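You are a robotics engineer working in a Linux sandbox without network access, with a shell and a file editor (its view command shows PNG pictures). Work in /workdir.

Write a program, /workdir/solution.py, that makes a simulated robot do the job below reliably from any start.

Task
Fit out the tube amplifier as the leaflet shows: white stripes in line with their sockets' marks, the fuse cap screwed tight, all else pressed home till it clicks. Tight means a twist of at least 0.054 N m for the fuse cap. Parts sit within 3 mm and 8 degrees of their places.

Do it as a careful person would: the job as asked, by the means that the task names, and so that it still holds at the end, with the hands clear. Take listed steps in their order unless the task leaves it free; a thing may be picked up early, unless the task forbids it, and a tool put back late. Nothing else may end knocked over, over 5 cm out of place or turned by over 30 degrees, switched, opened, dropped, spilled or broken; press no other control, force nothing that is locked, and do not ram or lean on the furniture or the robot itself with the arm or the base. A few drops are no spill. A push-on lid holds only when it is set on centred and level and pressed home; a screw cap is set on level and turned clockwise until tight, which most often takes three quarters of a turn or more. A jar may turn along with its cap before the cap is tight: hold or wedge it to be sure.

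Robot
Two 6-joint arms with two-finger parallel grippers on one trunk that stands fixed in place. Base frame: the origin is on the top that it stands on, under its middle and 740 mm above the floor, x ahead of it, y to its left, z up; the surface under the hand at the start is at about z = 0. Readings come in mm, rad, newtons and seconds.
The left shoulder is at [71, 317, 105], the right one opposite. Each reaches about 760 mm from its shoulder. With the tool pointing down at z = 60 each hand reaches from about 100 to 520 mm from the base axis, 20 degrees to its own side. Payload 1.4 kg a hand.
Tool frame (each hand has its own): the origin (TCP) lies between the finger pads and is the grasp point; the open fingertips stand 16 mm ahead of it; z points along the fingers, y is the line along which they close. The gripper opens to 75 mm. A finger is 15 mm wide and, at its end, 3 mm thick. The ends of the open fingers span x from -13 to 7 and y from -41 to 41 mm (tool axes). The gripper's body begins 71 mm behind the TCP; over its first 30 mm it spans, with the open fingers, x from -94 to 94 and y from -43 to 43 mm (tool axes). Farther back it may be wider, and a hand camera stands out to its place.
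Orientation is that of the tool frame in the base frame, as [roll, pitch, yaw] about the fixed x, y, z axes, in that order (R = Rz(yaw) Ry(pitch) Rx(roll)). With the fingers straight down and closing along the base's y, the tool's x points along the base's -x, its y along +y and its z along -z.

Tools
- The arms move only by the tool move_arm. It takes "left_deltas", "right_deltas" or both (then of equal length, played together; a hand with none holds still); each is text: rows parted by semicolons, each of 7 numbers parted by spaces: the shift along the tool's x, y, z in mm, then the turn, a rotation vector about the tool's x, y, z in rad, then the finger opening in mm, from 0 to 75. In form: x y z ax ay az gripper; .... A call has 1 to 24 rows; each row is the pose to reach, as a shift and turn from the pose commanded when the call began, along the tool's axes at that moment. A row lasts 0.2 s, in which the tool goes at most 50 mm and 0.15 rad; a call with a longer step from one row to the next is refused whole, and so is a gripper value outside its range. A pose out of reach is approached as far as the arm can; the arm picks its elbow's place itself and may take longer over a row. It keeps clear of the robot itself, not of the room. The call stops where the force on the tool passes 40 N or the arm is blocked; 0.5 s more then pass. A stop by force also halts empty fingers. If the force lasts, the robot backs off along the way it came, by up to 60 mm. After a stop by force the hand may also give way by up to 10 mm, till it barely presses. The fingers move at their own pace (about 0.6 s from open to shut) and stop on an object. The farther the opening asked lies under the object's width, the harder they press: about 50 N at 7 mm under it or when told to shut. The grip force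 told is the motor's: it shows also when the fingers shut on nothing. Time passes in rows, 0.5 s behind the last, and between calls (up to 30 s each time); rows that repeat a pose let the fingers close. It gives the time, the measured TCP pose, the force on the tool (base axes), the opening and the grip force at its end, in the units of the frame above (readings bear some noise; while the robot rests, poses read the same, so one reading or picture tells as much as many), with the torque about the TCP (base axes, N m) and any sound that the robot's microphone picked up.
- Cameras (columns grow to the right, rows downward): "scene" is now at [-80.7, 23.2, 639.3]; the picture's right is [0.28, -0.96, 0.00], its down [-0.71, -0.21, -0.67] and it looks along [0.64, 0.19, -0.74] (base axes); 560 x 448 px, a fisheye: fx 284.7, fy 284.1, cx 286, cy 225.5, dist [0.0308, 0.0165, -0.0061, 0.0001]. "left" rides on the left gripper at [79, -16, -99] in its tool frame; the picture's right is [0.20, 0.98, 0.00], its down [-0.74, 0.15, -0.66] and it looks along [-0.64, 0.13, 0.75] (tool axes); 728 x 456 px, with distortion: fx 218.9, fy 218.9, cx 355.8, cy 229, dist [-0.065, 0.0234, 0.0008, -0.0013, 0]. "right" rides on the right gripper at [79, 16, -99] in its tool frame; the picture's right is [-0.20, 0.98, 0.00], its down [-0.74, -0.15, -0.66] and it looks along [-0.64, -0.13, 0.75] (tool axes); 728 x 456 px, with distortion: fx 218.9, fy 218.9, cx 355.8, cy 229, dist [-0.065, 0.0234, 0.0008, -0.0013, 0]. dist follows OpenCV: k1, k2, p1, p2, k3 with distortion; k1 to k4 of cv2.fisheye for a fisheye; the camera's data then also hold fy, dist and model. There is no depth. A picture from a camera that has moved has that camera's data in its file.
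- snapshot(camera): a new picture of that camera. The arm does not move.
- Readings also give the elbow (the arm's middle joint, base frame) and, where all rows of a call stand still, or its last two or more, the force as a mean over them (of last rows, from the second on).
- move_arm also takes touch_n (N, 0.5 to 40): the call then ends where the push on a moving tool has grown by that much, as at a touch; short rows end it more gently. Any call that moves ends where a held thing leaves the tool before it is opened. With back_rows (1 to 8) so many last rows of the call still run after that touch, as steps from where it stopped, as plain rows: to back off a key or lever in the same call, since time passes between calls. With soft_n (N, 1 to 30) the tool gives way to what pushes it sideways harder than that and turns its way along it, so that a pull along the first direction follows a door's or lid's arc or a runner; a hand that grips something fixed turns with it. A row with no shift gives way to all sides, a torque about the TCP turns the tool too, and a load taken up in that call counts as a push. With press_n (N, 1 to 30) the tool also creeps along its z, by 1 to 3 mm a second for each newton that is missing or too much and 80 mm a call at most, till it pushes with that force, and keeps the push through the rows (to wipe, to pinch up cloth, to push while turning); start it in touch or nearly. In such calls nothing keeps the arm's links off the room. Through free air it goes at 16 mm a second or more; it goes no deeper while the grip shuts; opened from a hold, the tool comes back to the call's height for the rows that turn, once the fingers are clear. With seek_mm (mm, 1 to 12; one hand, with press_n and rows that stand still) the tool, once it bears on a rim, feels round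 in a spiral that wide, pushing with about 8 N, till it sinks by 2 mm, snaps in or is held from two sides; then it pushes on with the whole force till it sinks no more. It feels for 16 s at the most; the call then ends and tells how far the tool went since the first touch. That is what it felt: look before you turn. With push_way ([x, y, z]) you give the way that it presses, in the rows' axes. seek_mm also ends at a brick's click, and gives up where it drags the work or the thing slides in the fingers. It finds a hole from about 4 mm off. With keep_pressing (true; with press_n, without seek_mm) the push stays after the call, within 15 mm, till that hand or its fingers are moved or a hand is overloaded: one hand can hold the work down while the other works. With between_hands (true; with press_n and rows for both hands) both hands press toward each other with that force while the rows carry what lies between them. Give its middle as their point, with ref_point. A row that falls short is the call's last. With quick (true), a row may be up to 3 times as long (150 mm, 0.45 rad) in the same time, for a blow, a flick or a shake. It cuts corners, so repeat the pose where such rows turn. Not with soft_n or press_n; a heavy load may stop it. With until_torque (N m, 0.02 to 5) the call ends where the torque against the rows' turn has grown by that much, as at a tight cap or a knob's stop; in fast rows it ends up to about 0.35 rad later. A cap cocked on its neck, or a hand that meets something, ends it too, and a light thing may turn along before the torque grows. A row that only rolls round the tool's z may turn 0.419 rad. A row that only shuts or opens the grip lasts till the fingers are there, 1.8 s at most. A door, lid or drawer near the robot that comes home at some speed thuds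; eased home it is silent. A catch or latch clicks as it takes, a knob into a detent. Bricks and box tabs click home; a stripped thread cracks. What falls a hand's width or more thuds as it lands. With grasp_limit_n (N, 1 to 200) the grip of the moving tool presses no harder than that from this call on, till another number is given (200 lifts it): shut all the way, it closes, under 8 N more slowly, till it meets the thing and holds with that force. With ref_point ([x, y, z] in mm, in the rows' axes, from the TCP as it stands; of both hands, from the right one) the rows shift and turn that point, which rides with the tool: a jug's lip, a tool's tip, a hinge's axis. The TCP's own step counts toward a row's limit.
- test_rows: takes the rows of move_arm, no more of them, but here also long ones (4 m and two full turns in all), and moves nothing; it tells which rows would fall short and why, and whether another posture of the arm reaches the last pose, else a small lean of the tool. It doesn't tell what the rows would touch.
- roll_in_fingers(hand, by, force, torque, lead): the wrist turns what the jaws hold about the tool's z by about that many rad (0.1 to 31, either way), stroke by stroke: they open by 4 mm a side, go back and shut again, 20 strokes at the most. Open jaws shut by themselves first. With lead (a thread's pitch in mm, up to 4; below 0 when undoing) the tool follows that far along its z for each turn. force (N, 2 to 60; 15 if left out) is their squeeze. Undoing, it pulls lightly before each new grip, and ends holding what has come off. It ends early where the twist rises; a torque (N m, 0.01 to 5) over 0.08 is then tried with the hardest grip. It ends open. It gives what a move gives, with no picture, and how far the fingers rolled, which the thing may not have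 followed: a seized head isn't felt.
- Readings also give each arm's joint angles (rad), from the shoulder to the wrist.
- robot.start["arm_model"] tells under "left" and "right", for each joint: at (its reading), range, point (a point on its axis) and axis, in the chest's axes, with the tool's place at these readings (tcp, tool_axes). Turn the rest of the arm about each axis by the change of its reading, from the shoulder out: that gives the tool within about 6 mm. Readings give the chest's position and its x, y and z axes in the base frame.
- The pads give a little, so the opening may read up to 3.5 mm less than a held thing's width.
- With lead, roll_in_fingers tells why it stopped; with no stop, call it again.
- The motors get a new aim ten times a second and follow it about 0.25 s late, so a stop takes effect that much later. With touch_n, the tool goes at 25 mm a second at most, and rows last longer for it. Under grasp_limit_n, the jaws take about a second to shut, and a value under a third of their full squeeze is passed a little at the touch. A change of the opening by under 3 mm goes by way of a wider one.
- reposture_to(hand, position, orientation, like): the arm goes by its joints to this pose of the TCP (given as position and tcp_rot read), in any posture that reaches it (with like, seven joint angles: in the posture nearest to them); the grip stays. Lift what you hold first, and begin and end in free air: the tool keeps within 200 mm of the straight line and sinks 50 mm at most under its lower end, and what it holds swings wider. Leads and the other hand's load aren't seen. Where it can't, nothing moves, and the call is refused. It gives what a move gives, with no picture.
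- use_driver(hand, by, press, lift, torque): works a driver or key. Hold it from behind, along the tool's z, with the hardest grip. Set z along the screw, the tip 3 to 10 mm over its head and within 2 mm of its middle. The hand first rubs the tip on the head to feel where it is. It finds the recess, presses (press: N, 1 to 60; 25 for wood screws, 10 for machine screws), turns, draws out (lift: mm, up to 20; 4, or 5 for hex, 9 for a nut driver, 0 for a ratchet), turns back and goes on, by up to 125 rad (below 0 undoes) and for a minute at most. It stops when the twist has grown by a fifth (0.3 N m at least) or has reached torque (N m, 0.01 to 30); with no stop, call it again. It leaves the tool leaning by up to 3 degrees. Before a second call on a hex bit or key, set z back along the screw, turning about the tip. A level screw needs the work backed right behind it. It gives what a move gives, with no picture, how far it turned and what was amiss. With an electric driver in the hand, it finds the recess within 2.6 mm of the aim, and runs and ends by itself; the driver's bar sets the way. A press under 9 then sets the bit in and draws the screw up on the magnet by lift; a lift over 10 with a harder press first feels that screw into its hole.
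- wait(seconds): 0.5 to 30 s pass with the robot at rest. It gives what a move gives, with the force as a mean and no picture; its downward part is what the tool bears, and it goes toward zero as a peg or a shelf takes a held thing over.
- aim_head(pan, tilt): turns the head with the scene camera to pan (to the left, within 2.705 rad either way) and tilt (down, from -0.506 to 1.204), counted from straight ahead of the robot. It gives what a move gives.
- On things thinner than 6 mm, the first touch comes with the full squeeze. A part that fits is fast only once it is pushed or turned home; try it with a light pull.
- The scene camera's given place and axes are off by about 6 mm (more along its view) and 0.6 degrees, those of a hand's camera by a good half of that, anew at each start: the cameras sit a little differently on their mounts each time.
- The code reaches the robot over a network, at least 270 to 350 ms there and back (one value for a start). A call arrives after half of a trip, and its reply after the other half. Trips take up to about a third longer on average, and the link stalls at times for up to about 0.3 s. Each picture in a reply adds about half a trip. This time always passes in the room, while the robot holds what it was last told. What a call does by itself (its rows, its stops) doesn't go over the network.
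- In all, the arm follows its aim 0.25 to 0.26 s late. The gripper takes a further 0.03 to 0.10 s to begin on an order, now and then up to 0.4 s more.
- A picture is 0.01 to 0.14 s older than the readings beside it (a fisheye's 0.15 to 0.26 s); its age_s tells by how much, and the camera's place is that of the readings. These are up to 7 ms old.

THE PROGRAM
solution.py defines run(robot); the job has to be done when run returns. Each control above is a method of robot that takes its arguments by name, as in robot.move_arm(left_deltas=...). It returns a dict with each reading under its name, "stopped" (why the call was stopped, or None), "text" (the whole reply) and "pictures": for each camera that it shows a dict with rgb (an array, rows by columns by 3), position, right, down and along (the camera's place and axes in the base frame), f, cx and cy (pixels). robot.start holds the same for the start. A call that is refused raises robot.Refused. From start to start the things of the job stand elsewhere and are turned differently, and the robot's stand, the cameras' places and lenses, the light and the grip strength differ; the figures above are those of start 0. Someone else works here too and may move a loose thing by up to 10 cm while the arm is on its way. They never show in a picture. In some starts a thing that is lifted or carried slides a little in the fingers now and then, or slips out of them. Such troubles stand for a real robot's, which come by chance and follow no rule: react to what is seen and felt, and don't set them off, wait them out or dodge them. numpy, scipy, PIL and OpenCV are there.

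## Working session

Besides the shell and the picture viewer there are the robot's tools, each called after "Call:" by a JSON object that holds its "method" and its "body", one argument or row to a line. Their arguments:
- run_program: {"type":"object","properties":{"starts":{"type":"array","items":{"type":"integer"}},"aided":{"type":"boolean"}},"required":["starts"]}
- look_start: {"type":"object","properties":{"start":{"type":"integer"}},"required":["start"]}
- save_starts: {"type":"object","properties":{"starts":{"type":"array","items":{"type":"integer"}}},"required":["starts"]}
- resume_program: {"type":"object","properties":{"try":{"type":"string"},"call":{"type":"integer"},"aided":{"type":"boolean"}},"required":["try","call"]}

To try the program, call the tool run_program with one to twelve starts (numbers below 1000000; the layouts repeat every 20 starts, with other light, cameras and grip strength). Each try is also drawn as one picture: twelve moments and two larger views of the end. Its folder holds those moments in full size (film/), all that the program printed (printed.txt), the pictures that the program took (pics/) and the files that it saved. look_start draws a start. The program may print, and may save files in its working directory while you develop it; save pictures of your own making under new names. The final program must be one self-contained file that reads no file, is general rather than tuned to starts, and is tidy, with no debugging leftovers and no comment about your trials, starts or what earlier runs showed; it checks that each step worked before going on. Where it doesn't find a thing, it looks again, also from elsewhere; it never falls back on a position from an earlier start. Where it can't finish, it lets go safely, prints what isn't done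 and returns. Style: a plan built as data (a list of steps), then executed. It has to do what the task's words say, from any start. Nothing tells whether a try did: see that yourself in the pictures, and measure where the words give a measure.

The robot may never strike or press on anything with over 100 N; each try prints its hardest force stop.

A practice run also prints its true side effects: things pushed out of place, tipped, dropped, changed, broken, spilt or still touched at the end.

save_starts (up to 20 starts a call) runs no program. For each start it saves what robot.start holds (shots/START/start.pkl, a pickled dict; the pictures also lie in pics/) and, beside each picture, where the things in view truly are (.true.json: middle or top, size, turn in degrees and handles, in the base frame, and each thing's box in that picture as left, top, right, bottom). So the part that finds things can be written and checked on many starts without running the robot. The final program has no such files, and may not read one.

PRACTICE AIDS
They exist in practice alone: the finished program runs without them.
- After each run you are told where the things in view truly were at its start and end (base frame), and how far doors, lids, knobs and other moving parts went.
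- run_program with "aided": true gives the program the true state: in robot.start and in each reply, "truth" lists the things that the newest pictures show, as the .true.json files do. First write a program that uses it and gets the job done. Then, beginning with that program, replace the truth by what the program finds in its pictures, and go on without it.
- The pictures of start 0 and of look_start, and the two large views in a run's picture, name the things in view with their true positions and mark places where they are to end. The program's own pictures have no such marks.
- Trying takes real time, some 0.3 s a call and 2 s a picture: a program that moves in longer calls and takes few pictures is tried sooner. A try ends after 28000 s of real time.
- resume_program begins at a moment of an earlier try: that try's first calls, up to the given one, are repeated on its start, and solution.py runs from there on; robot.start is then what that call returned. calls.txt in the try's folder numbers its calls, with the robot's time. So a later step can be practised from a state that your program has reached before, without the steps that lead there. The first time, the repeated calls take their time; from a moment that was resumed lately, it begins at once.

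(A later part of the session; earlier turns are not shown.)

```bash
cd /workdir; ls; ls runs | tail -5; wc -l src/*.py; cat dev/mk.sh; cat dev/lg.sh
```

```text
__pycache__
dev
old
pics
runs
shots
solution.py
src
start0
v
020_start111
021_start106
022_start106
023_start201
023_start206
  197 src/a_geometry.py
  237 src/b_vision.py
  262 src/c_kit.py
  257 src/d_arm.py
  290 src/e_cell.py
  383 src/f_work.py
   24 src/g_run.py
 1650 total
#!/bin/bash
# dev/mk.sh experiment.py : builds solution.py for an experiment
cd /workdir; cat src/[a-y]_*.py dev/debug.py "$@" > solution.py; python3 -m py_compile solution.py
#!/bin/bash
# dev/lg.sh run start from to [exclude]
sed -n "/$3/,/$4/p" /workdir/runs/$(printf %03d $1)_start$2/log.txt | grep -vE "${5:-XXXX}" | sed -e 's/  */ /g' -e 's/^\[ *\([0-9]*\) [0-9. ]*\]/\1/' -e 's/\[ /[/g' -e 's/ \]/]/g' | cut -c1-${W:-175}
```

```bash
cd /workdir; W=170 dev/lg.sh 23 206 "TAKE rectifier" END | head -120
```

```text
384 TAKE rectifier
384 travel left [316. -193. 120.] heading -29 lean 40
387 sight left right tray fresh support 0.64 n 1012 [11.97 -3.73 -3.24 -0.4 0. 0.62]
387 fit_part rectifier support 0.61 n 463 [-0.72 0.54 0.05 -0.13 0.11 0.]
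388 approach miss [-0.71 0.69 0.77] sag [-1.43 -10.27 16. -15.5 -3.11 -2.93]
389 sight left right tray support 0.62 n 931 [0.37 -1.5 -0.82 0.22 0.06 0.09]
389 fit_part rectifier support 0.62 n 452 [-0.36 0.38 0.05 -0.33 -0.08 0.]
391 approach miss [-0.83 -0.35 -0.91] sag [-1.45 -5.6 7.1 -6.59 -0.34 -0.57]
392 shut: width 28.0 force 27.9
393 sight left right tray support 0.60 n 954 [-0.15 0.3 0.37 0.09 0.12 0.06]
394 INSERT rectifier 
394 travel left [414. 188. 140.] heading -66 lean 40
396 sight left chassis fresh support 0.67 n 806 [-0.91 -0.56 0.78 0.27 0.49 0.07]
396 stripe 1.7 seen from -54
396 slides 0.71/348 0.68/352 0.28/364 0.31/388 0.30/381 0.29/382 0.72/348 
396 hold step [-0.52 0.42 3.06 0.06 0.26 1.7] foot [-2.94 -1.2 27.89] | truth rectifier tube minus mine [-1.65 0.02 -0.37] tilt 1/1.3 yaw -1/2
398 approach miss [0.38 -0.24 -1.31] sag [-3.69 -3.59 -4.49 5.26 -5.93 -1.38]
399 sight left chassis support 0.63 n 779 [0.97 0.9 -1.13 -0.14 0.01 -0.17]
399 stripe 0.4 seen from -55
399 slides 0.73/327 0.68/338 0.29/339 0.36/358 0.35/347 0.34/307 0.73/330 
399 hold step [0.1 -0.04 0.03 0.15 0.04 0.38] foot [0.83 1.55 13.06] | truth rectifier tube minus mine [-1.74 0.32 -0.56] tilt 1/0.3 yaw -2/1
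400 approach miss [0.43 0.16 -0.16] sag [-2.28 -4.29 -4.71 6.3 -3.38 -0.76]
401 sight left chassis support 0.64 n 759 [-0.09 0.09 -0.03 -0.13 -0.12 -0.05]
401 stripe -0.5 seen from -56
401 slides 0.70/331 0.68/337 0.30/350 0.29/364 0.32/351 0.31/339 0.71/335 
401 hold step [-0.05 -0. -0.03 0.01 0.01 -0.48] foot [0.63 -0.12 14.02] | truth rectifier tube minus mine [-1.45 0.62 -0.52] tilt 1/0.3 yaw -3/-0
401 FAULT rectifier trouble 1
401 TROUBLE in insert : injected
401 RECOVER rectifier injected False
403 TAKE rectifier
403 INSERT rectifier 
403 travel left [414. 188. 137.] heading -67 lean 40
405 sight left chassis fresh support 0.67 n 779 [-0.01 0.69 -0.3 0.02 0.43 -0.12]
405 stripe -0.2 seen from -55
405 slides 0.73/346 0.71/352 0.29/368 0.29/382 0.30/381 0.29/384 0.73/346 
405 hold step [-0.11 0.22 0.07 0.09 0.01 -0.19] foot [-0.28 0.95 26.54] | truth rectifier tube minus mine [-0.92 0.09 -0.04] tilt 0/0.6 yaw -2/-0
407 approach miss [-0.1 0.15 -1.31] sag [-2.51 -5.85 -0.6 -1.01 -4.22 -1.99]
408 sight left chassis support 0.63 n 774 [0.24 0.01 0.01 -0.04 -0.05 -0.07]
408 stripe 0.3 seen from -55
408 slides 0.73/345 0.55/357 0.27/345 0.38/368 0.39/354 0.32/300 0.73/344 
408 hold step [0.24 -0.32 -0.05 -0.05 -0.03 0.28] foot [-0.36 0.12 12.54] | truth rectifier tube minus mine [-0.83 0.64 -0.04] tilt 1/0.4 yaw -2/0
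408 FAULT rectifier trouble 2
408 TROUBLE in insert : injected
408 RECOVER rectifier injected True
410 INSERT rectifier BACK
410 travel left [351. -213. 101.] heading -31 lean 40
412 sight left right tray fresh support 0.60 n 1008 [6.04 -1.2 -0.6 0.04 0.05 0.83]
412 stripe -1.6 seen from -55
412 slides 0.58/346 0.57/354 0.25/375 0.30/379 0.30/379 0.30/379 0.59/346 
412 hold step [0.14 -0.17 -0.12 -0.31 -0.34 -1.6] foot [-26.97 -399.43 -13.95] | truth rectifier tube minus mine [0.91 0.98 0.46] tilt 1/0.9 yaw 33/34
415 approach miss [0.67 -0.57 2.49] sag [-0.59 -7.94 3.96 -6.31 -0.33 -0.73]
416 sight left right tray support 0.60 n 958 [-0.43 1.73 1.13 -0.16 0.1 -0.05]
416 stripe -0.3 seen from -54
416 slides 0.59/346 0.44/354 0.24/373 0.29/383 0.30/383 0.28/380 0.59/346 
416 hold step [-0.07 0.1 -0. -0.02 -0. -0.3] foot [-18.25 -402.44 -19.28] | truth rectifier tube minus mine [0.48 0.9 0.78] tilt 0/0.5 yaw 36/36
418 approach miss [-0.07 -0.54 1.58] sag [0.02 -9.29 5.28 -8.37 0.33 -1.81]
419 sight left right tray support 0.59 n 967 [0.37 0.23 -0.02 -0.01 -0.06 -0.01]
419 stripe -0.2 seen from -54
419 slides 0.60/347 0.46/354 0.25/375 0.29/384 0.30/382 0.29/382 0.61/347 
419 hold step [-0.11 0.21 0.04 0.19 0.1 -0.21] foot [-21.01 -403.32 -19.77] | truth rectifier tube minus mine [1.15 0.61 0.27] tilt 0/0.3 yaw 36/36
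420 rows 5 foot [1. -2.11 14.06 -0.56 -0.07 34.88] F [1.2, -1.9, -0.1] Tz 0.0 w 28.0
421 rows 5 foot [-0.5 -0.86 10.13 -0.17 0.1 34.87] F [0.2, -1.5, -0.2] Tz 0.04 w 28.0
422 rows 5 foot [-0.27 -1.15 7.54 -0.16 0.1 34.87] F [1.4, -1.2, 0.2] Tz -0.01 w 28.0
423 rows 5 foot [-0.33 -1.36 5.56 -0.25 0.02 34.87] F [0.9, -2.2, -0.1] Tz 0.0 w 28.0
424 rows 5 foot [-0.65 -0.54 2.16 -0.1 0.04 34.83] F [0.8, -2.6, 0.3] Tz -0.03 w 28.0
425 rows 5 foot [-0.58 -1.56 0.27 -0.22 -0.01 34.79] F [1.1, 0.4, 0.6] Tz 0.01 w 28.0
425 SINK rectifier True
428 TAKE rectifier
428 travel left [329. -185. 120.] heading -49 lean 40
431 sight left right tray fresh support 0.65 n 1003 [3.85 -1.73 -0.9 -0.18 0.74 0.85]
431 fit_part rectifier support 0.66 n 460 [-1.29 -1.06 1.12 0.03 -0.41 -0.]
432 approach miss [0.53 -0.4 1.26] sag [-0.15 -7.3 10.39 -9.33 -1.47 -1.14]
433 sight left right tray support 0.61 n 821 [-0.62 -0.04 0.51 0.2 -0.05 0.1]
433 fit_part rectifier support 0.62 n 449 [-1.17 -1.15 0.95 0.23 -0.21 -0.]
435 approach miss [0.02 -0.45 -0.62] sag [0.01 -7.95 13.75 -5.55 1.28 -0.76]
436 shut: width 27.8 force 27.2
437 sight left right tray support 0.60 n 859 [0.21 0.37 0.42 -0. 0.04 -0.03]
438 INSERT rectifier 
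438 travel left [416. 187. 136.] heading -86 lean 40
440 sight left chassis fresh support 0.63 n 679 [-1.17 0.02 -0.64 0.25 0.32 0.05]
440 stripe -5.9 seen from -74
440 slides 0.65/303 0.65/299 0.23/330 0.26/319 0.31/330 0.31/320 0.65/312 
440 hold step [-0.19 0.19 1.2 0.08 -0.07 -5.89] foot [-0.16 0.21 25.36] | truth rectifier tube minus mine [-1.06 -1.73 -0.85] tilt 2/1.3 yaw -1/-6
443 approach miss [0.72 -0.07 -0.45] sag [-2.14 -4.13 -3.04 5.14 -3.28 -7.06]
444 sight left chassis support 0.63 n 695 [1.09 0.99 -0.71 -0.23 0.06 -0.21]
444 stripe 0.1 seen from -68
444 slides 0.60/263 0.57/253 0.25/266 0.25/279 0.28/261 0.33/252 0.56/279 
444 hold step [0.04 0. -0.09 0.2 0.07 0.09] foot [1.43 1.66 13.4] | truth rectifier tube minus mine [-0.3 -1.48 0.1] tilt 0/0.3 yaw 5/1
446 approach miss [-0.53 0.35 0.62] sag [-3.84 1.72 -7.08 7.81 -5.36 -9.38]
447 sight left chassis support 0.64 n 685 [0.19 -0.21 0.28 0.13 -0.03 -0.]
447 stripe -1.8 seen from -68
447 slides 0.59/277 0.60/265 0.30/272 0.26/295 0.27/293 0.31/268 0.59/286 
447 hold step [-0.7 -0.17 0.14 -0.29 0.51 -1.8] foot [-1.39 0.07 14.52] | truth rectifier tube minus mine [-0.66 -1.64 -0.02] tilt 0/0.5 yaw 5/-2
450 approach miss [1.06 -0.03 0.87] sag [-1.9 -6.17 0.26 -1.4 -5.03 -2.46]
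451 sight left chassis support 0.63 n 699 [-0.1 -0.06 -0.07 -0.07 -0.01 -0.03]
451 stripe -0.3 seen from -66
451 slides 0.54/284 0.59/264 0.27/293 0.27/294 0.31/294 0.33/273 0.53/285 
451 hold step [-0.07 0.14 -0.02 0.09 -0.02 -0.32] foot [0.88 0.23 15.06] | truth rectifier tube minus mine [-0.62 -1.28 -0.56] tilt 1/0.2 yaw 7/-0
452 rows 5 foot [-0.91 0.78 8.77 0.38 0.33 0.3] F [1.9, 0.6, 3.7] Tz -0.06 w 27.8
453 rows 5 foot [-0.79 0.65 8.68 0.37 0.06 0.41] F [2.5, 0.7, 3.2] Tz -0.05 w 27.8
454 rows 14 foot [-1.23 0.71 8.27 0.36 0.15 0.16] F [0.9, 1.4, 5.9] Tz -0.01 w 27.8
455 rows 14 foot [-1.71 0.97 7.39 0.4 -0.07 0.29] F [-0.6, 1.2, 9.1] Tz 0.01 w 27.8
456 rows 14 foot [-1.8 1.76 6.79 0.3 -0.17 0.31] F [-1.2, 2.0, 13.0] Tz -0.01 w 27.8
457 rows 14 foot [-2.39 2.17 5.99 0.33 0.28 0.63] F [0.3, 1.4, 16.1] Tz -0.02 w 27.8
457 SINK rectifier False
460 sight left chassis support 0.64 n 704 [0.03 -0.21 0.32 0. -0.09 0.02]
460 stripe 0.5 seen from -66
460 slides 0.56/278 0.61/266 0.25/278 0.30/300 0.34/295 0.37/284 0.55/287 
460 hold step [0.23 0.05 -0.05 -0.02 -0.24 0.55] foot [-1. 0.74 13.6] | truth rectifier tube minus mine [-0.57 -1.13 -0.1] tilt 1/0.3 yaw 8/1
462 approach miss [0.01 -0.48 -0.55] sag [-3.93 0.1 -7.91 7.01 -5.02 -9.02]
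463 sight left chassis support 0.63 n 695 [0.16 0.47 -0.35 -0.02 0.12 0.04]
463 stripe -0.3 seen from -66
463 slides 0.56/273 0.56/263 0.29/282 0.28/296 0.36/280 0.37/268 0.55/285 
463 hold step [-0.16 0.1 0.03 0.1 0.2 -0.3] foot [0.13 0.2 13.74] | truth rectifier tube minus mine [-0.1 -1.22 -0.24] tilt 0/0.4 yaw 7/-0
464 rows 5 foot [-0.53 0.75 8.73 0.29 0.44 0.03] F [1.4, 1.0, 1.3] Tz -0.01 w 27.8
465 rows 5 foot [-0.66 1.15 8.33 0.4 0.46 0.21] F [0.8, 0.4, 2.6] Tz -0.01 w 27.8
466 rows 14 foot [-0.69 1.76 7.72 0.2 0.34 -0.36] F [1.7, 1.0, 5.4] Tz 0.03 w 27.8
467 rows 14 foot [-0.84 2.26 7.32 0.61 0.32 -0.05] F [0.1, 0.4, 7.6] Tz 0.01 w 27.8
468 rows 14 foot [-1.44 2.39 6.52 0.28 0.53 -0.16] F [0.2, 0.4, 12.4] Tz -0.03 w 27.8
469 rows 14 foot [-2.04 2.53 6.03 0.41 0.46 0.09] F [0.5, 2.0, 15.7] Tz -0.01 w 27.8
```

```bash
cd /workdir; W=170 dev/lg.sh 23 206 "TAKE rectifier" END | sed -n 121,200p; ls runs/023_start206 runs/023_start206/pics | head -30
```

```text
469 SINK rectifier False
472 sight left chassis support 0.64 n 701 [-0.45 -0.32 0.28 0.17 0.02 0.02]
472 stripe -0.1 seen from -66
472 slides 0.56/285 0.58/273 0.23/280 0.24/290 0.30/305 0.30/287 0.55/286 
472 hold step [-0.13 0.11 0.08 0.63 0.39 -0.13] foot [-1.4 1.5 16.8] | truth rectifier tube minus mine [-0.97 -1.34 -0.3] tilt 0/1.0 yaw 7/-0
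473 approach miss [-0.1 0.4 0.36] sag [-2.98 -0.43 -6.33 4.02 -4. -5.58]
474 sight left chassis support 0.63 n 705 [0.44 -0.06 -0.35 -0.08 -0.05 -0.08]
474 stripe 1.0 seen from -66
474 slides 0.56/271 0.57/259 0.26/284 0.26/282 0.27/271 0.36/264 0.55/285 
474 hold step [0.39 -0. -0.09 -0.42 -0.57 1.05] foot [0.07 0.83 14.36] | truth rectifier tube minus mine [-0.41 -1.47 0.14] tilt 1/0.8 yaw 7/1
475 rows 5 foot [-0.24 -0.47 10.09 -0.18 0.33 0.22] F [-0.5, 1.0, 1.9] Tz 0.02 w 27.8
476 rows 5 foot [-0.25 -0.37 9.99 -0.18 0.33 0.21] F [-0.4, 1.8, 2.7] Tz 0.01 w 27.8
477 rows 14 foot [-1.26 2.01 1.31 0.94 0.93 -0.11] F [1.7, -0.1, 1.8] Tz -0.03 w 27.8
478 <move_arm> None | heard: snap
478 rows 14 foot [-1.08 0.36 -0.36 0.25 0.54 -0.42] F [2.1, 0.7, 4.5] Tz -0.16 w 27.8
478 SINK rectifier True
481 LEAVE rectifier
482 sight left chassis support 0.65 n 761 [-1.63 -0.52 0.86 0.27 -0.05 0.15]
482 fit_part rectifier support 0.64 n 373 [0.18 0.38 0.48 -0.49 -0.23 0.]
482 travel left [213. 458. 190.] heading 46 lean 10
484 END cpu 33
runs/023_start206:
calls.txt
film
film.png
log.pkl
log.txt
pics
printed.txt
solution.py

runs/023_start206/pics:
000_left.json
000_left.png
000_right.json
000_right.png
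000_scene.json
000_scene.png
005_left.json
005_left.png
008_left.json
008_left.png
010_right.json
010_right.png
013_right.json
013_right.png
017_left.json
017_left.png
020_left.json
020_left.png
022_left.json
```

```bash
cd /workdir; cat src/a_geometry.py src/b_vision.py
```

```text
import cv2
import numpy as np
from scipy.spatial.transform import Rotation

cv2.setNumThreads(1)
UP = np.array([0., 0., 1.])


# ---------------------------------------------------------------- poses (4 x 4, mm)

def turn(vector):
    return cv2.Rodrigues(np.asarray(vector, float))[0]


def turn_vector(matrix):
    return Rotation.from_matrix(matrix[:3, :3]).as_rotvec()


def pose(place=(0, 0, 0), axes=None):
    result = np.eye(4)
    result[:3, 3] = place
    if axes is not None:
        result[:3, :3] = axes
    return result


def flat_pose(x, y, z=0., yaw=0.):
    return pose((x, y, z), turn((0, 0, yaw)))


def inverse(T):
    return pose(-T[:3, :3].T @ T[:3, 3], T[:3, :3].T)


def apply(T, points):
    return np.asarray(points, float) @ T[:3, :3].T + T[:3, 3]


def nudge(step):
    """The pose for a small step: a shift (mm) and a turn (rad)."""
    return pose(step[:3], turn(step[3:]))


def step_of(T):
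    return np.r_[T[:3, 3], turn_vector(T)]


def yaw_of(T):
    return np.arctan2(T[1, 0] - T[0, 1], T[0, 0] + T[1, 1])


def tilt_of(T):
    return np.arccos(np.clip(T[2, 2], -1, 1))


def wrap(angle):
    return (angle + np.pi) % (2 * np.pi) - np.pi


def unit(v):
    return v / (np.linalg.norm(v, axis=-1, keepdims=True) + 1e-12)


def spread(mm, degrees):
    """Standard deviations of a step, from numbers or triples."""
    return np.r_[np.broadcast_to(mm, 3), np.radians(np.broadcast_to(degrees, 3))]


# ---------------------------------------------------------------- solids

class Round:
    """A body of revolution about an upright axis.

    profile: (radius, height) from bottom to top; rings: circles that show as edges;
    ridges: circles that show as thin bright lines; clear: it hides nothing (glass).
    """

    def __init__(self, profile, rings=(), ridges=(), at=(0, 0), clear=False, sides=True):
        self.profile = np.array(profile, float)
        self.circles = [(r, z, 0) for r, z in rings] + [(r, z, 1) for r, z in ridges]
        self.at = np.array([at[0], at[1], 0.])
        self.clear, self.sides = clear, sides

    def edges(self, eye, gap):
        """Points, tangents and kinds of the edges seen from eye."""
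        eye, out, last = eye - self.at, [np.zeros((0, 7))], None

        def arc(r, z, first, span, count, kind=0):
            a = first + span * (np.arange(count) + .5) / max(count, 1)
            c, s = np.cos(a), np.sin(a)
            out.append(np.c_[r * c, r * s, z + 0 * a, -s, c, 0 * a, kind + 0 * a])

        for r, z, kind in self.circles:
            arc(r, z, 0, 2 * np.pi, max(10, int(6.3 * round(r) / gap)), kind)
        far, towards = np.hypot(eye[0], eye[1]) + 1e-9, np.arctan2(eye[1], eye[0])
        for (r0, z0), (r1, z1) in zip(self.profile, self.profile[1:] if self.sides else []):
            slope = (r1 - r0) / max(z1 - z0, .01)
            limb = np.arccos(np.clip((r0 + slope * (eye[2] - z0)) / far, -1, 1))
            count = int(round(np.hypot(r1 - r0, z1 - z0)) / gap) if 0 < limb < np.pi else 0
            t = (np.arange(count) + .5) / max(count, 1)
            for side in (-1, 1):
                r, c, s = r0 + t * (r1 - r0), np.cos(towards + side * limb), np.sin(towards + side * limb)
                way = np.tile(unit(np.array([slope * c, slope * s, 1])), (count, 1))
                out.append(np.c_[r * c, r * s, z0 + t * (z1 - z0), way, 0 * t])
                if last is not None and limb > last:
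                    arc(r0, z0, towards + side * last, side * (limb - last), int(r0 * (limb - last) / gap))
            last = limb
        out = np.vstack(out)
        out[:, :3] += self.at
        return out

    def hides(self, eye, points, margin):
        """Which points lie behind this solid, made larger by margin."""
        eye, d = eye - self.at, eye - points
        p = points - self.at
        hidden = np.zeros(len(p), bool)
        dz = np.where(np.abs(d[:, 2]) < 1e-6, 1e-6, d[:, 2])
        for (r0, z0), (r1, z1) in zip(self.profile, self.profile[1:]):
            if z1 - z0 < .5:
                continue
            k = (r1 - r0) / (z1 - z0)
            ta, tb = (z0 - margin - p[:, 2]) / dz, (z1 + margin - p[:, 2]) / dz
            lo, hi = np.maximum(np.minimum(ta, tb), 0), np.minimum(np.maximum(ta, tb), 1)
            r = r0 + margin + k * (p[:, 2] - z0)
            a = d[:, 0] ** 2 + d[:, 1] ** 2 - (k * dz) ** 2
            b = p[:, 0] * d[:, 0] + p[:, 1] * d[:, 1] - r * k * dz
            c = p[:, 0] ** 2 + p[:, 1] ** 2 - r ** 2
            for t in (lo, hi, np.clip(-b / np.where(a > 1e-9, a, 1e-9), lo, hi)):
                hidden |= (lo < hi) & (a * t * t + 2 * b * t + c < 0)
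        return hidden

    def distance(self, points):
        """How far points lie outside the cylinder that holds this solid."""
        p = points - self.at
        side = np.hypot(p[..., 0], p[..., 1]) - self.profile[:, 0].max()
        ends = np.maximum(self.profile[0, 1] - p[..., 2], p[..., 2] - self.profile[-1, 1])
        return np.hypot(np.maximum(side, 0), np.maximum(ends, 0)) + np.minimum(np.maximum(side, ends), 0)


class Block:
    """An upright box; shows names the edges to use: t(op), b(ottom), u(pright)."""

    clear = False

    def __init__(self, xs, ys, zs, shows='tu'):
        self.lo, self.hi = np.array([xs, ys, zs], float).T
        self.shows = shows

    def edges(self, eye, gap):
        out, ends = [np.zeros((0, 7))], (self.lo, self.hi)
        for axis in range(3):
            i, j = [k for k in range(3) if k != axis]
            count = int(round(self.hi[axis] - self.lo[axis]) / (1.5 * gap))
            for a in (0, 1):
                for b in (0, 1):
                    if count and ('u' if axis == 2 else 'bt'[b]) in self.shows:
                        rows = np.zeros((count, 7))
                        t = (np.arange(count) + .5) / count
                        rows[:, axis] = self.lo[axis] + t * (self.hi[axis] - self.lo[axis])
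                        rows[:, i], rows[:, j], rows[:, 3 + axis] = ends[a][i], ends[b][j], 1
                        out.append(rows)
        return np.vstack(out)

    def hides(self, eye, points, margin):
        d = eye - points
        d = np.where(np.abs(d) < 1e-6, 1e-6, d)
        ta, tb = (self.lo - margin - points) / d, (self.hi + margin - points) / d
        return np.maximum(np.minimum(ta, tb).max(1), 0) < np.minimum(np.maximum(ta, tb).min(1), 1)

    def distance(self, points):
        d = np.maximum(self.lo - points, points - self.hi)
        return np.linalg.norm(np.maximum(d, 0), axis=-1) + np.minimum(d.max(-1), 0)


def seen_edges(shown, blockers, eye, gap=2., around=()):
    """The edges of the shown (pose, solids) pairs, as rows of point, tangent and kind.

    Left out is what they themselves or the things around hide, and what lies behind or close beside a blocker.
    """
    rows = []
    for T, solids in shown:
        local_eye = apply(inverse(T), eye)
        e = np.vstack([s.edges(local_eye, gap) for s in solids])
        rows.append(np.c_[apply(T, e[:, :3]), e[:, 3:6] @ T[:3, :3].T, e[:, 6]])
    rows = np.vstack(rows)
    for pairs, margin in ((shown, -.25), (around, -.25), (blockers, 1.5)):
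        for T, solids in pairs:
            back = inverse(T)
            local_eye, points = apply(back, eye), apply(back, rows[:, :3])
            hidden = np.zeros(len(rows), bool)
            for s in solids:
                if margin > 0 or not s.clear:
                    hidden |= s.hides(local_eye, points, margin)
            rows = rows[~hidden]
    return rows


# ---------------------------------------------------------------- pictures

class Picture:
    """A picture with its lens; all points are in the camera's frame."""

    WAYS = 8

    def __init__(self, data):
        self.rgb = data['rgb']
        self.height, self.width = self.rgb.shape[:2]
        self.focal = np.array([data['f'], data.get('fy', data['f'])])
        self.centre = np.array([data['cx'], data['cy']])
        self.dist = np.array(data['dist'], float)
        self.fisheye = data['model'] == 'fisheye'
        u, _, vt = np.linalg.svd(np.array([data['right'], data['down'], data['along']]).T)
        self.told = pose(data['position'], u @ vt)
        self.smooth = cv2.GaussianBlur(self.rgb.astype(np.float32), (0, 0), .7)
        self.covered = np.zeros((self.height, self.width), np.uint8)
        self.edge_distances = None

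    def project(self, points):
        xy = points[..., :2] / np.maximum(points[..., 2:], 1.)
        k, r2 = self.dist, np.minimum((xy ** 2).sum(-1, keepdims=True), 400 if self.fisheye else 6)
        if self.fisheye:
            r = np.sqrt(r2) + 1e-9
            t = np.arctan(r)
            bent = xy * t * (1 + k[0] * t ** 2 + k[1] * t ** 4 + k[2] * t ** 6 + k[3] * t ** 8) / r
        else:
            skew = k[[3, 2]]
            bent = xy * (1 + k[0] * r2 + k[1] * r2 ** 2 + k[4] * r2 ** 3 + 2 * xy @ skew[:, None]) + r2 * skew
        return bent * self.focal + self.centre

    def rays(self, pixels):
        matrix = np.array([[self.focal[0], 0, self.centre[0]], [0, self.focal[1], self.centre[1]], [0, 0, 1]])
        pixels = np.asarray(pixels, float).reshape(-1, 1, 2)
        if self.fisheye:
            xy = cv2.fisheye.undistortPoints(pixels, matrix, self.dist)
        else:
            xy = cv2.undistortPointsIter(pixels, matrix, self.dist, None, None, (3, 40, 1e-9))
        return unit(np.c_[xy.reshape(-1, 2), np.ones(len(xy))])

    def cover(self, points, margin):
        """Marks the hull of these points as hidden."""
        t = np.linspace(0, 1, 5)[:, None, None, None]
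        between = (points[:, None] * t + points[None] * (1 - t)).reshape(-1, 3)
        hull = cv2.convexHull(self.project(between).round().astype(np.int32))
        cv2.fillConvexPoly(self.covered, hull, 1)
        cv2.polylines(self.covered, [hull], True, 1, 2 * margin + 1)

    def open_at(self, pixels, border=5):
        u, v = np.rint(pixels).astype(int).T
        inside = (u >= border) & (u < self.width - border) & (v >= border) & (v < self.height - border)
        return inside & (self.covered[v.clip(0, self.height - 1), u.clip(0, self.width - 1)] == 0)

    def colours(self, pixels):
        pixels = np.asarray(pixels, np.float32)
        grid = pixels.reshape(-1, pixels.shape[-2], 2)
        found = cv2.remap(self.smooth, grid[..., 0], grid[..., 1], cv2.INTER_CUBIC, borderMode=cv2.BORDER_REPLICATE)
        return found.reshape(pixels.shape[:-1] + (3,))

    def nearness(self, sigma):
        """For each edge direction, a map that is high near such an edge and about nought in clutter."""
        if self.edge_distances is None:
            gx, gy = (cv2.Sobel(self.smooth, cv2.CV_32F, a, 1 - a) for a in (1, 0))
            best = np.argmax(gx ** 2 + gy ** 2, axis=2)[..., None]
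            gx, gy = (np.take_along_axis(g, best, 2)[..., 0] for g in (gx, gy))
            edge = cv2.Canny(gx.astype(np.int16), gy.astype(np.int16), 18, 36, L2gradient=True) > 0
            way = np.arctan2(gy, gx) * self.WAYS / np.pi
            self.edge_distances = []
            for k in range(self.WAYS):
                alike = np.abs((way - k + self.WAYS / 2) % self.WAYS - self.WAYS / 2) < .9
                self.edge_distances.append(cv2.distanceTransform(np.uint8(~(edge & alike)), cv2.DIST_L2, 3))
        maps = []
        for distance in self.edge_distances:
            near = np.exp(-.5 * (distance / sigma) ** 2)
            near -= .7 * cv2.blur(near, (int(8 * sigma) + 13,) * 2)
            near[self.covered > 0] = .1
            near[[0, -1]], near[:, [0, -1]] = .1, .1
            maps.append(near)
        return np.array(maps)

    def peaks(self, pixels, normals, kinds, reach):
        """Offsets and strengths of the three best edges (or bright lines) across each point."""
        s = np.arange(-reach - 1.5, reach + 1.6, .5)
        along = normals[:, ::-1] * (1, -1)
        line = pixels[:, None] + s[None, :, None] * normals[:, None]
        colour = sum(self.colours(line + t * along[:, None]) for t in (-1, 0, 1)) / 3
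        slope = np.linalg.norm(colour[:, 3:-1] - colour[:, 1:-3], axis=2)
        ridge = np.maximum((2 * colour[:, 2:-2] - colour[:, 4:] - colour[:, :-4]).sum(2), 0)
        value = np.where(kinds[:, None] > 0, ridge, slope)
        left, mid, right = value[:, :-2], value[:, 1:-1], value[:, 2:]
        offsets = s[3:-3] + .25 * (left - right) / np.minimum(left - 2 * mid + right, -1e-6)
        strength = np.where((mid >= left) & (mid > right), mid, 0)
        order = np.argsort(-strength, axis=1)[:, :3]
        strength = np.take_along_axis(strength, order, 1)
        return np.where(strength > 0, np.take_along_axis(offsets, order, 1), 99.), strength


class Outline:
    """Edges of a model in a picture; the model's pose in the camera is view."""

    def __init__(self, picture, view, rows, masked=True):
        self.picture, self.view = picture, view
        points = apply(view, rows[:, :3])
        keep = points[:, 2] > 25
        if masked:
            keep &= picture.open_at(picture.project(points))
        self.rows = rows[keep]
        self.place(view)

    def place(self, view):
        """Works out pixels, normals, and how the pixels move with a step of the model."""
        self.view, project, p = view, self.picture.project, self.rows[:, :3]
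        self.pixels = project(apply(view, p))
        slopes = np.stack([project(apply(view, p + .1 * e)) - self.pixels for e in np.eye(3)], 2) / .1
        self.normals = unit(np.einsum('nij,nj->ni', slopes, self.rows[:, 3:6]))[:, ::-1] * (1, -1)
        self.moves = np.concatenate([slopes, np.cross(p[:, None], slopes)], 2)

    def scores(self, steps, maps, most=400):
        """How well the edges lie on the picture's after each of these steps."""
        pick = np.unique(np.linspace(0, len(self.rows) - 1, min(most, len(self.rows))).astype(int))
        ways = np.rint(np.arctan2(self.normals[pick, 1], self.normals[pick, 0]) * len(maps) / np.pi)
        at = self.pixels[pick].ravel() + steps @ self.moves[pick].reshape(-1, 6).T
        u = np.rint(at[:, 0::2]).astype(int).clip(0, maps.shape[2] - 1)
        v = np.rint(at[:, 1::2]).astype(int).clip(0, maps.shape[1] - 1)
        return maps[ways.astype(int) % len(maps), v, u].mean(1)

    def match(self, reach):
        """Finds the picture's edges near the model's; returns them as offsets along the normals."""
        offsets, strength = self.picture.peaks(self.pixels, self.normals, self.rows[:, 6], reach)
        trust = strength ** 2 / (strength ** 2 + 7. ** 2) * (strength / (strength[:, :1] + 1e-6))
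        return offsets, trust


def weigh(offsets, trust, sigma):
    """Chooses each point's likeliest edge: its offset and its weight."""
    weight = trust * np.exp(-.5 * (offsets / sigma) ** 2)
    best = np.argmax(weight, axis=1)[:, None]
    return np.take_along_axis(offsets, best, 1)[:, 0], np.take_along_axis(weight, best, 1)[:, 0]


def search(picture, view, edges_at, root, sigmas=(6., 3.5, 2.), count=2500):
    """Looks for the best pose among view @ nudge(root @ z), z standard normal."""
    rng = np.random.default_rng(0)
    outline = Outline(picture, view, edges_at(view))
    if len(outline.rows) < 12:
        return view
    z = rng.standard_normal((2 * count, root.shape[1]))
    z[0] = 0
    moves = (outline.moves @ root).reshape(-1, root.shape[1])
    shape = np.linalg.inv(np.linalg.cholesky(2 * moves.T @ moves / len(moves) + 4 * np.eye(root.shape[1])))
    for sigma in sigmas:
        maps = picture.nearness(sigma)
        for jitter in (1.2, .6, .3):
            value = outline.scores(z @ root.T, maps) - .002 * (z ** 2).sum(1)
            best = z[np.argsort(-value)[:count // 40]]
            z = np.repeat(best, 20, axis=0)
            z = np.vstack([best, z + jitter * sigma * rng.standard_normal(z.shape) @ shape])
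    return view @ nudge(root @ best[0])


def flat_poses(places, z=0.):
    """A stack of level poses from rows of x, y and yaw."""
    T = np.tile(np.eye(4), (len(places), 1, 1))
    T[:, :3, :3] = Rotation.from_rotvec(places[:, 2:] * UP).as_matrix()
    T[:, :2, 3], T[:, 2, 3] = places[:, :2], z
    return T


def sweep(picture, views, rows, maps, most=160):
    """How well a model's edges lie on the picture's, for each of many poses of the model in the camera."""
    rows = rows[np.unique(np.linspace(0, len(rows) - 1, min(most, len(rows))).astype(int))].astype(np.float32)
    scores = []
    for chunk in np.array_split(views.astype(np.float32), len(views) // 1000 + 1):
        axes = chunk[:, :3, :3].transpose(0, 2, 1)
        points = rows[:, :3] @ axes + chunk[:, None, :3, 3]
        pixels = picture.project(points)
        along = picture.project(points + rows[:, 3:6] @ axes) - pixels
        ways = np.rint(np.arctan2(along[..., 0], -along[..., 1]) * len(maps) / np.pi).astype(int) % len(maps)
        u, v = np.rint(pixels.clip(0, (picture.width - 1, picture.height - 1))).astype(int).transpose(2, 0, 1)
        scores.append(maps[ways, v, u].mean(1))
    return np.concatenate(scores)


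def best_places(places, scores, count, apart):
    """The count best places (rows of x, y, ...) that lie at least apart from each other."""
    chosen, scores = [], scores.copy()
    while len(chosen) < count and scores.max() > -1:
        chosen.append(places[np.argmax(scores)])
        scores[np.linalg.norm(places[:, :2] - chosen[-1][:2], axis=1) < apart] = -1
    return chosen


def grid(*ranges):
    """All combinations of values from (first, last, step) ranges."""
    axes = np.meshgrid(*[np.arange(a, b + step / 2, step) for a, b, step in ranges], indexing='ij')
    return np.stack(axes, -1).reshape(-1, len(ranges))


class Fit:
    """A model's pose in the camera, refined from start, with prior view @ nudge(root @ z) for z standard normal."""

    NOISE = 1.

    def __init__(self, picture, view, edges_at, root, start=None, sigmas=(2.5, 1.5, 1., .7), masked=True):
        self.view = view if start is None else start
        self.support, self.count, self.root = 0., 0, root
        z = np.linalg.lstsq(root, step_of(inverse(view) @ self.view), rcond=None)[0]
        outline = None
        for stage, sigma in enumerate(sigmas):
            if outline is None or stage == len(sigmas) - 2:
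                outline = Outline(picture, self.view, edges_at(self.view), masked)
            if len(outline.rows) < 6:
                return
            outline.place(self.view)
            offsets, trust = outline.match(2 * sigma + 1.5)
            slopes = np.einsum('ni,nij->nj', outline.normals, outline.moves) @ root / self.NOISE
            change = np.zeros(len(z))
            for _ in range(5):
                moved = slopes @ change * self.NOISE
                offset, weight = weigh(offsets - moved[:, None], trust, sigma)
                normal = slopes.T @ (slopes * weight[:, None]) + np.eye(len(z))
                change = np.linalg.solve(normal, slopes.T @ (weight * (offset + moved)) / self.NOISE - z)
            z = z + change
            self.view = self.view @ nudge(root @ change)
        self.root = root @ np.linalg.cholesky(np.linalg.inv(normal))
        self.outline, self.weight, self.offset = outline, weight, offset
        self.support, self.count, self.surprise = weight.mean(), len(weight), np.linalg.norm(z)


def carried(T, root):
    """Re-expresses steps taken in frame T as steps of the frame that T is given in."""
    R, p = T[:3, :3], T[:3, 3]
    turns = R @ root[3:]
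    return np.vstack([R @ root[:3] + np.cross(p, turns.T).T, turns])
```

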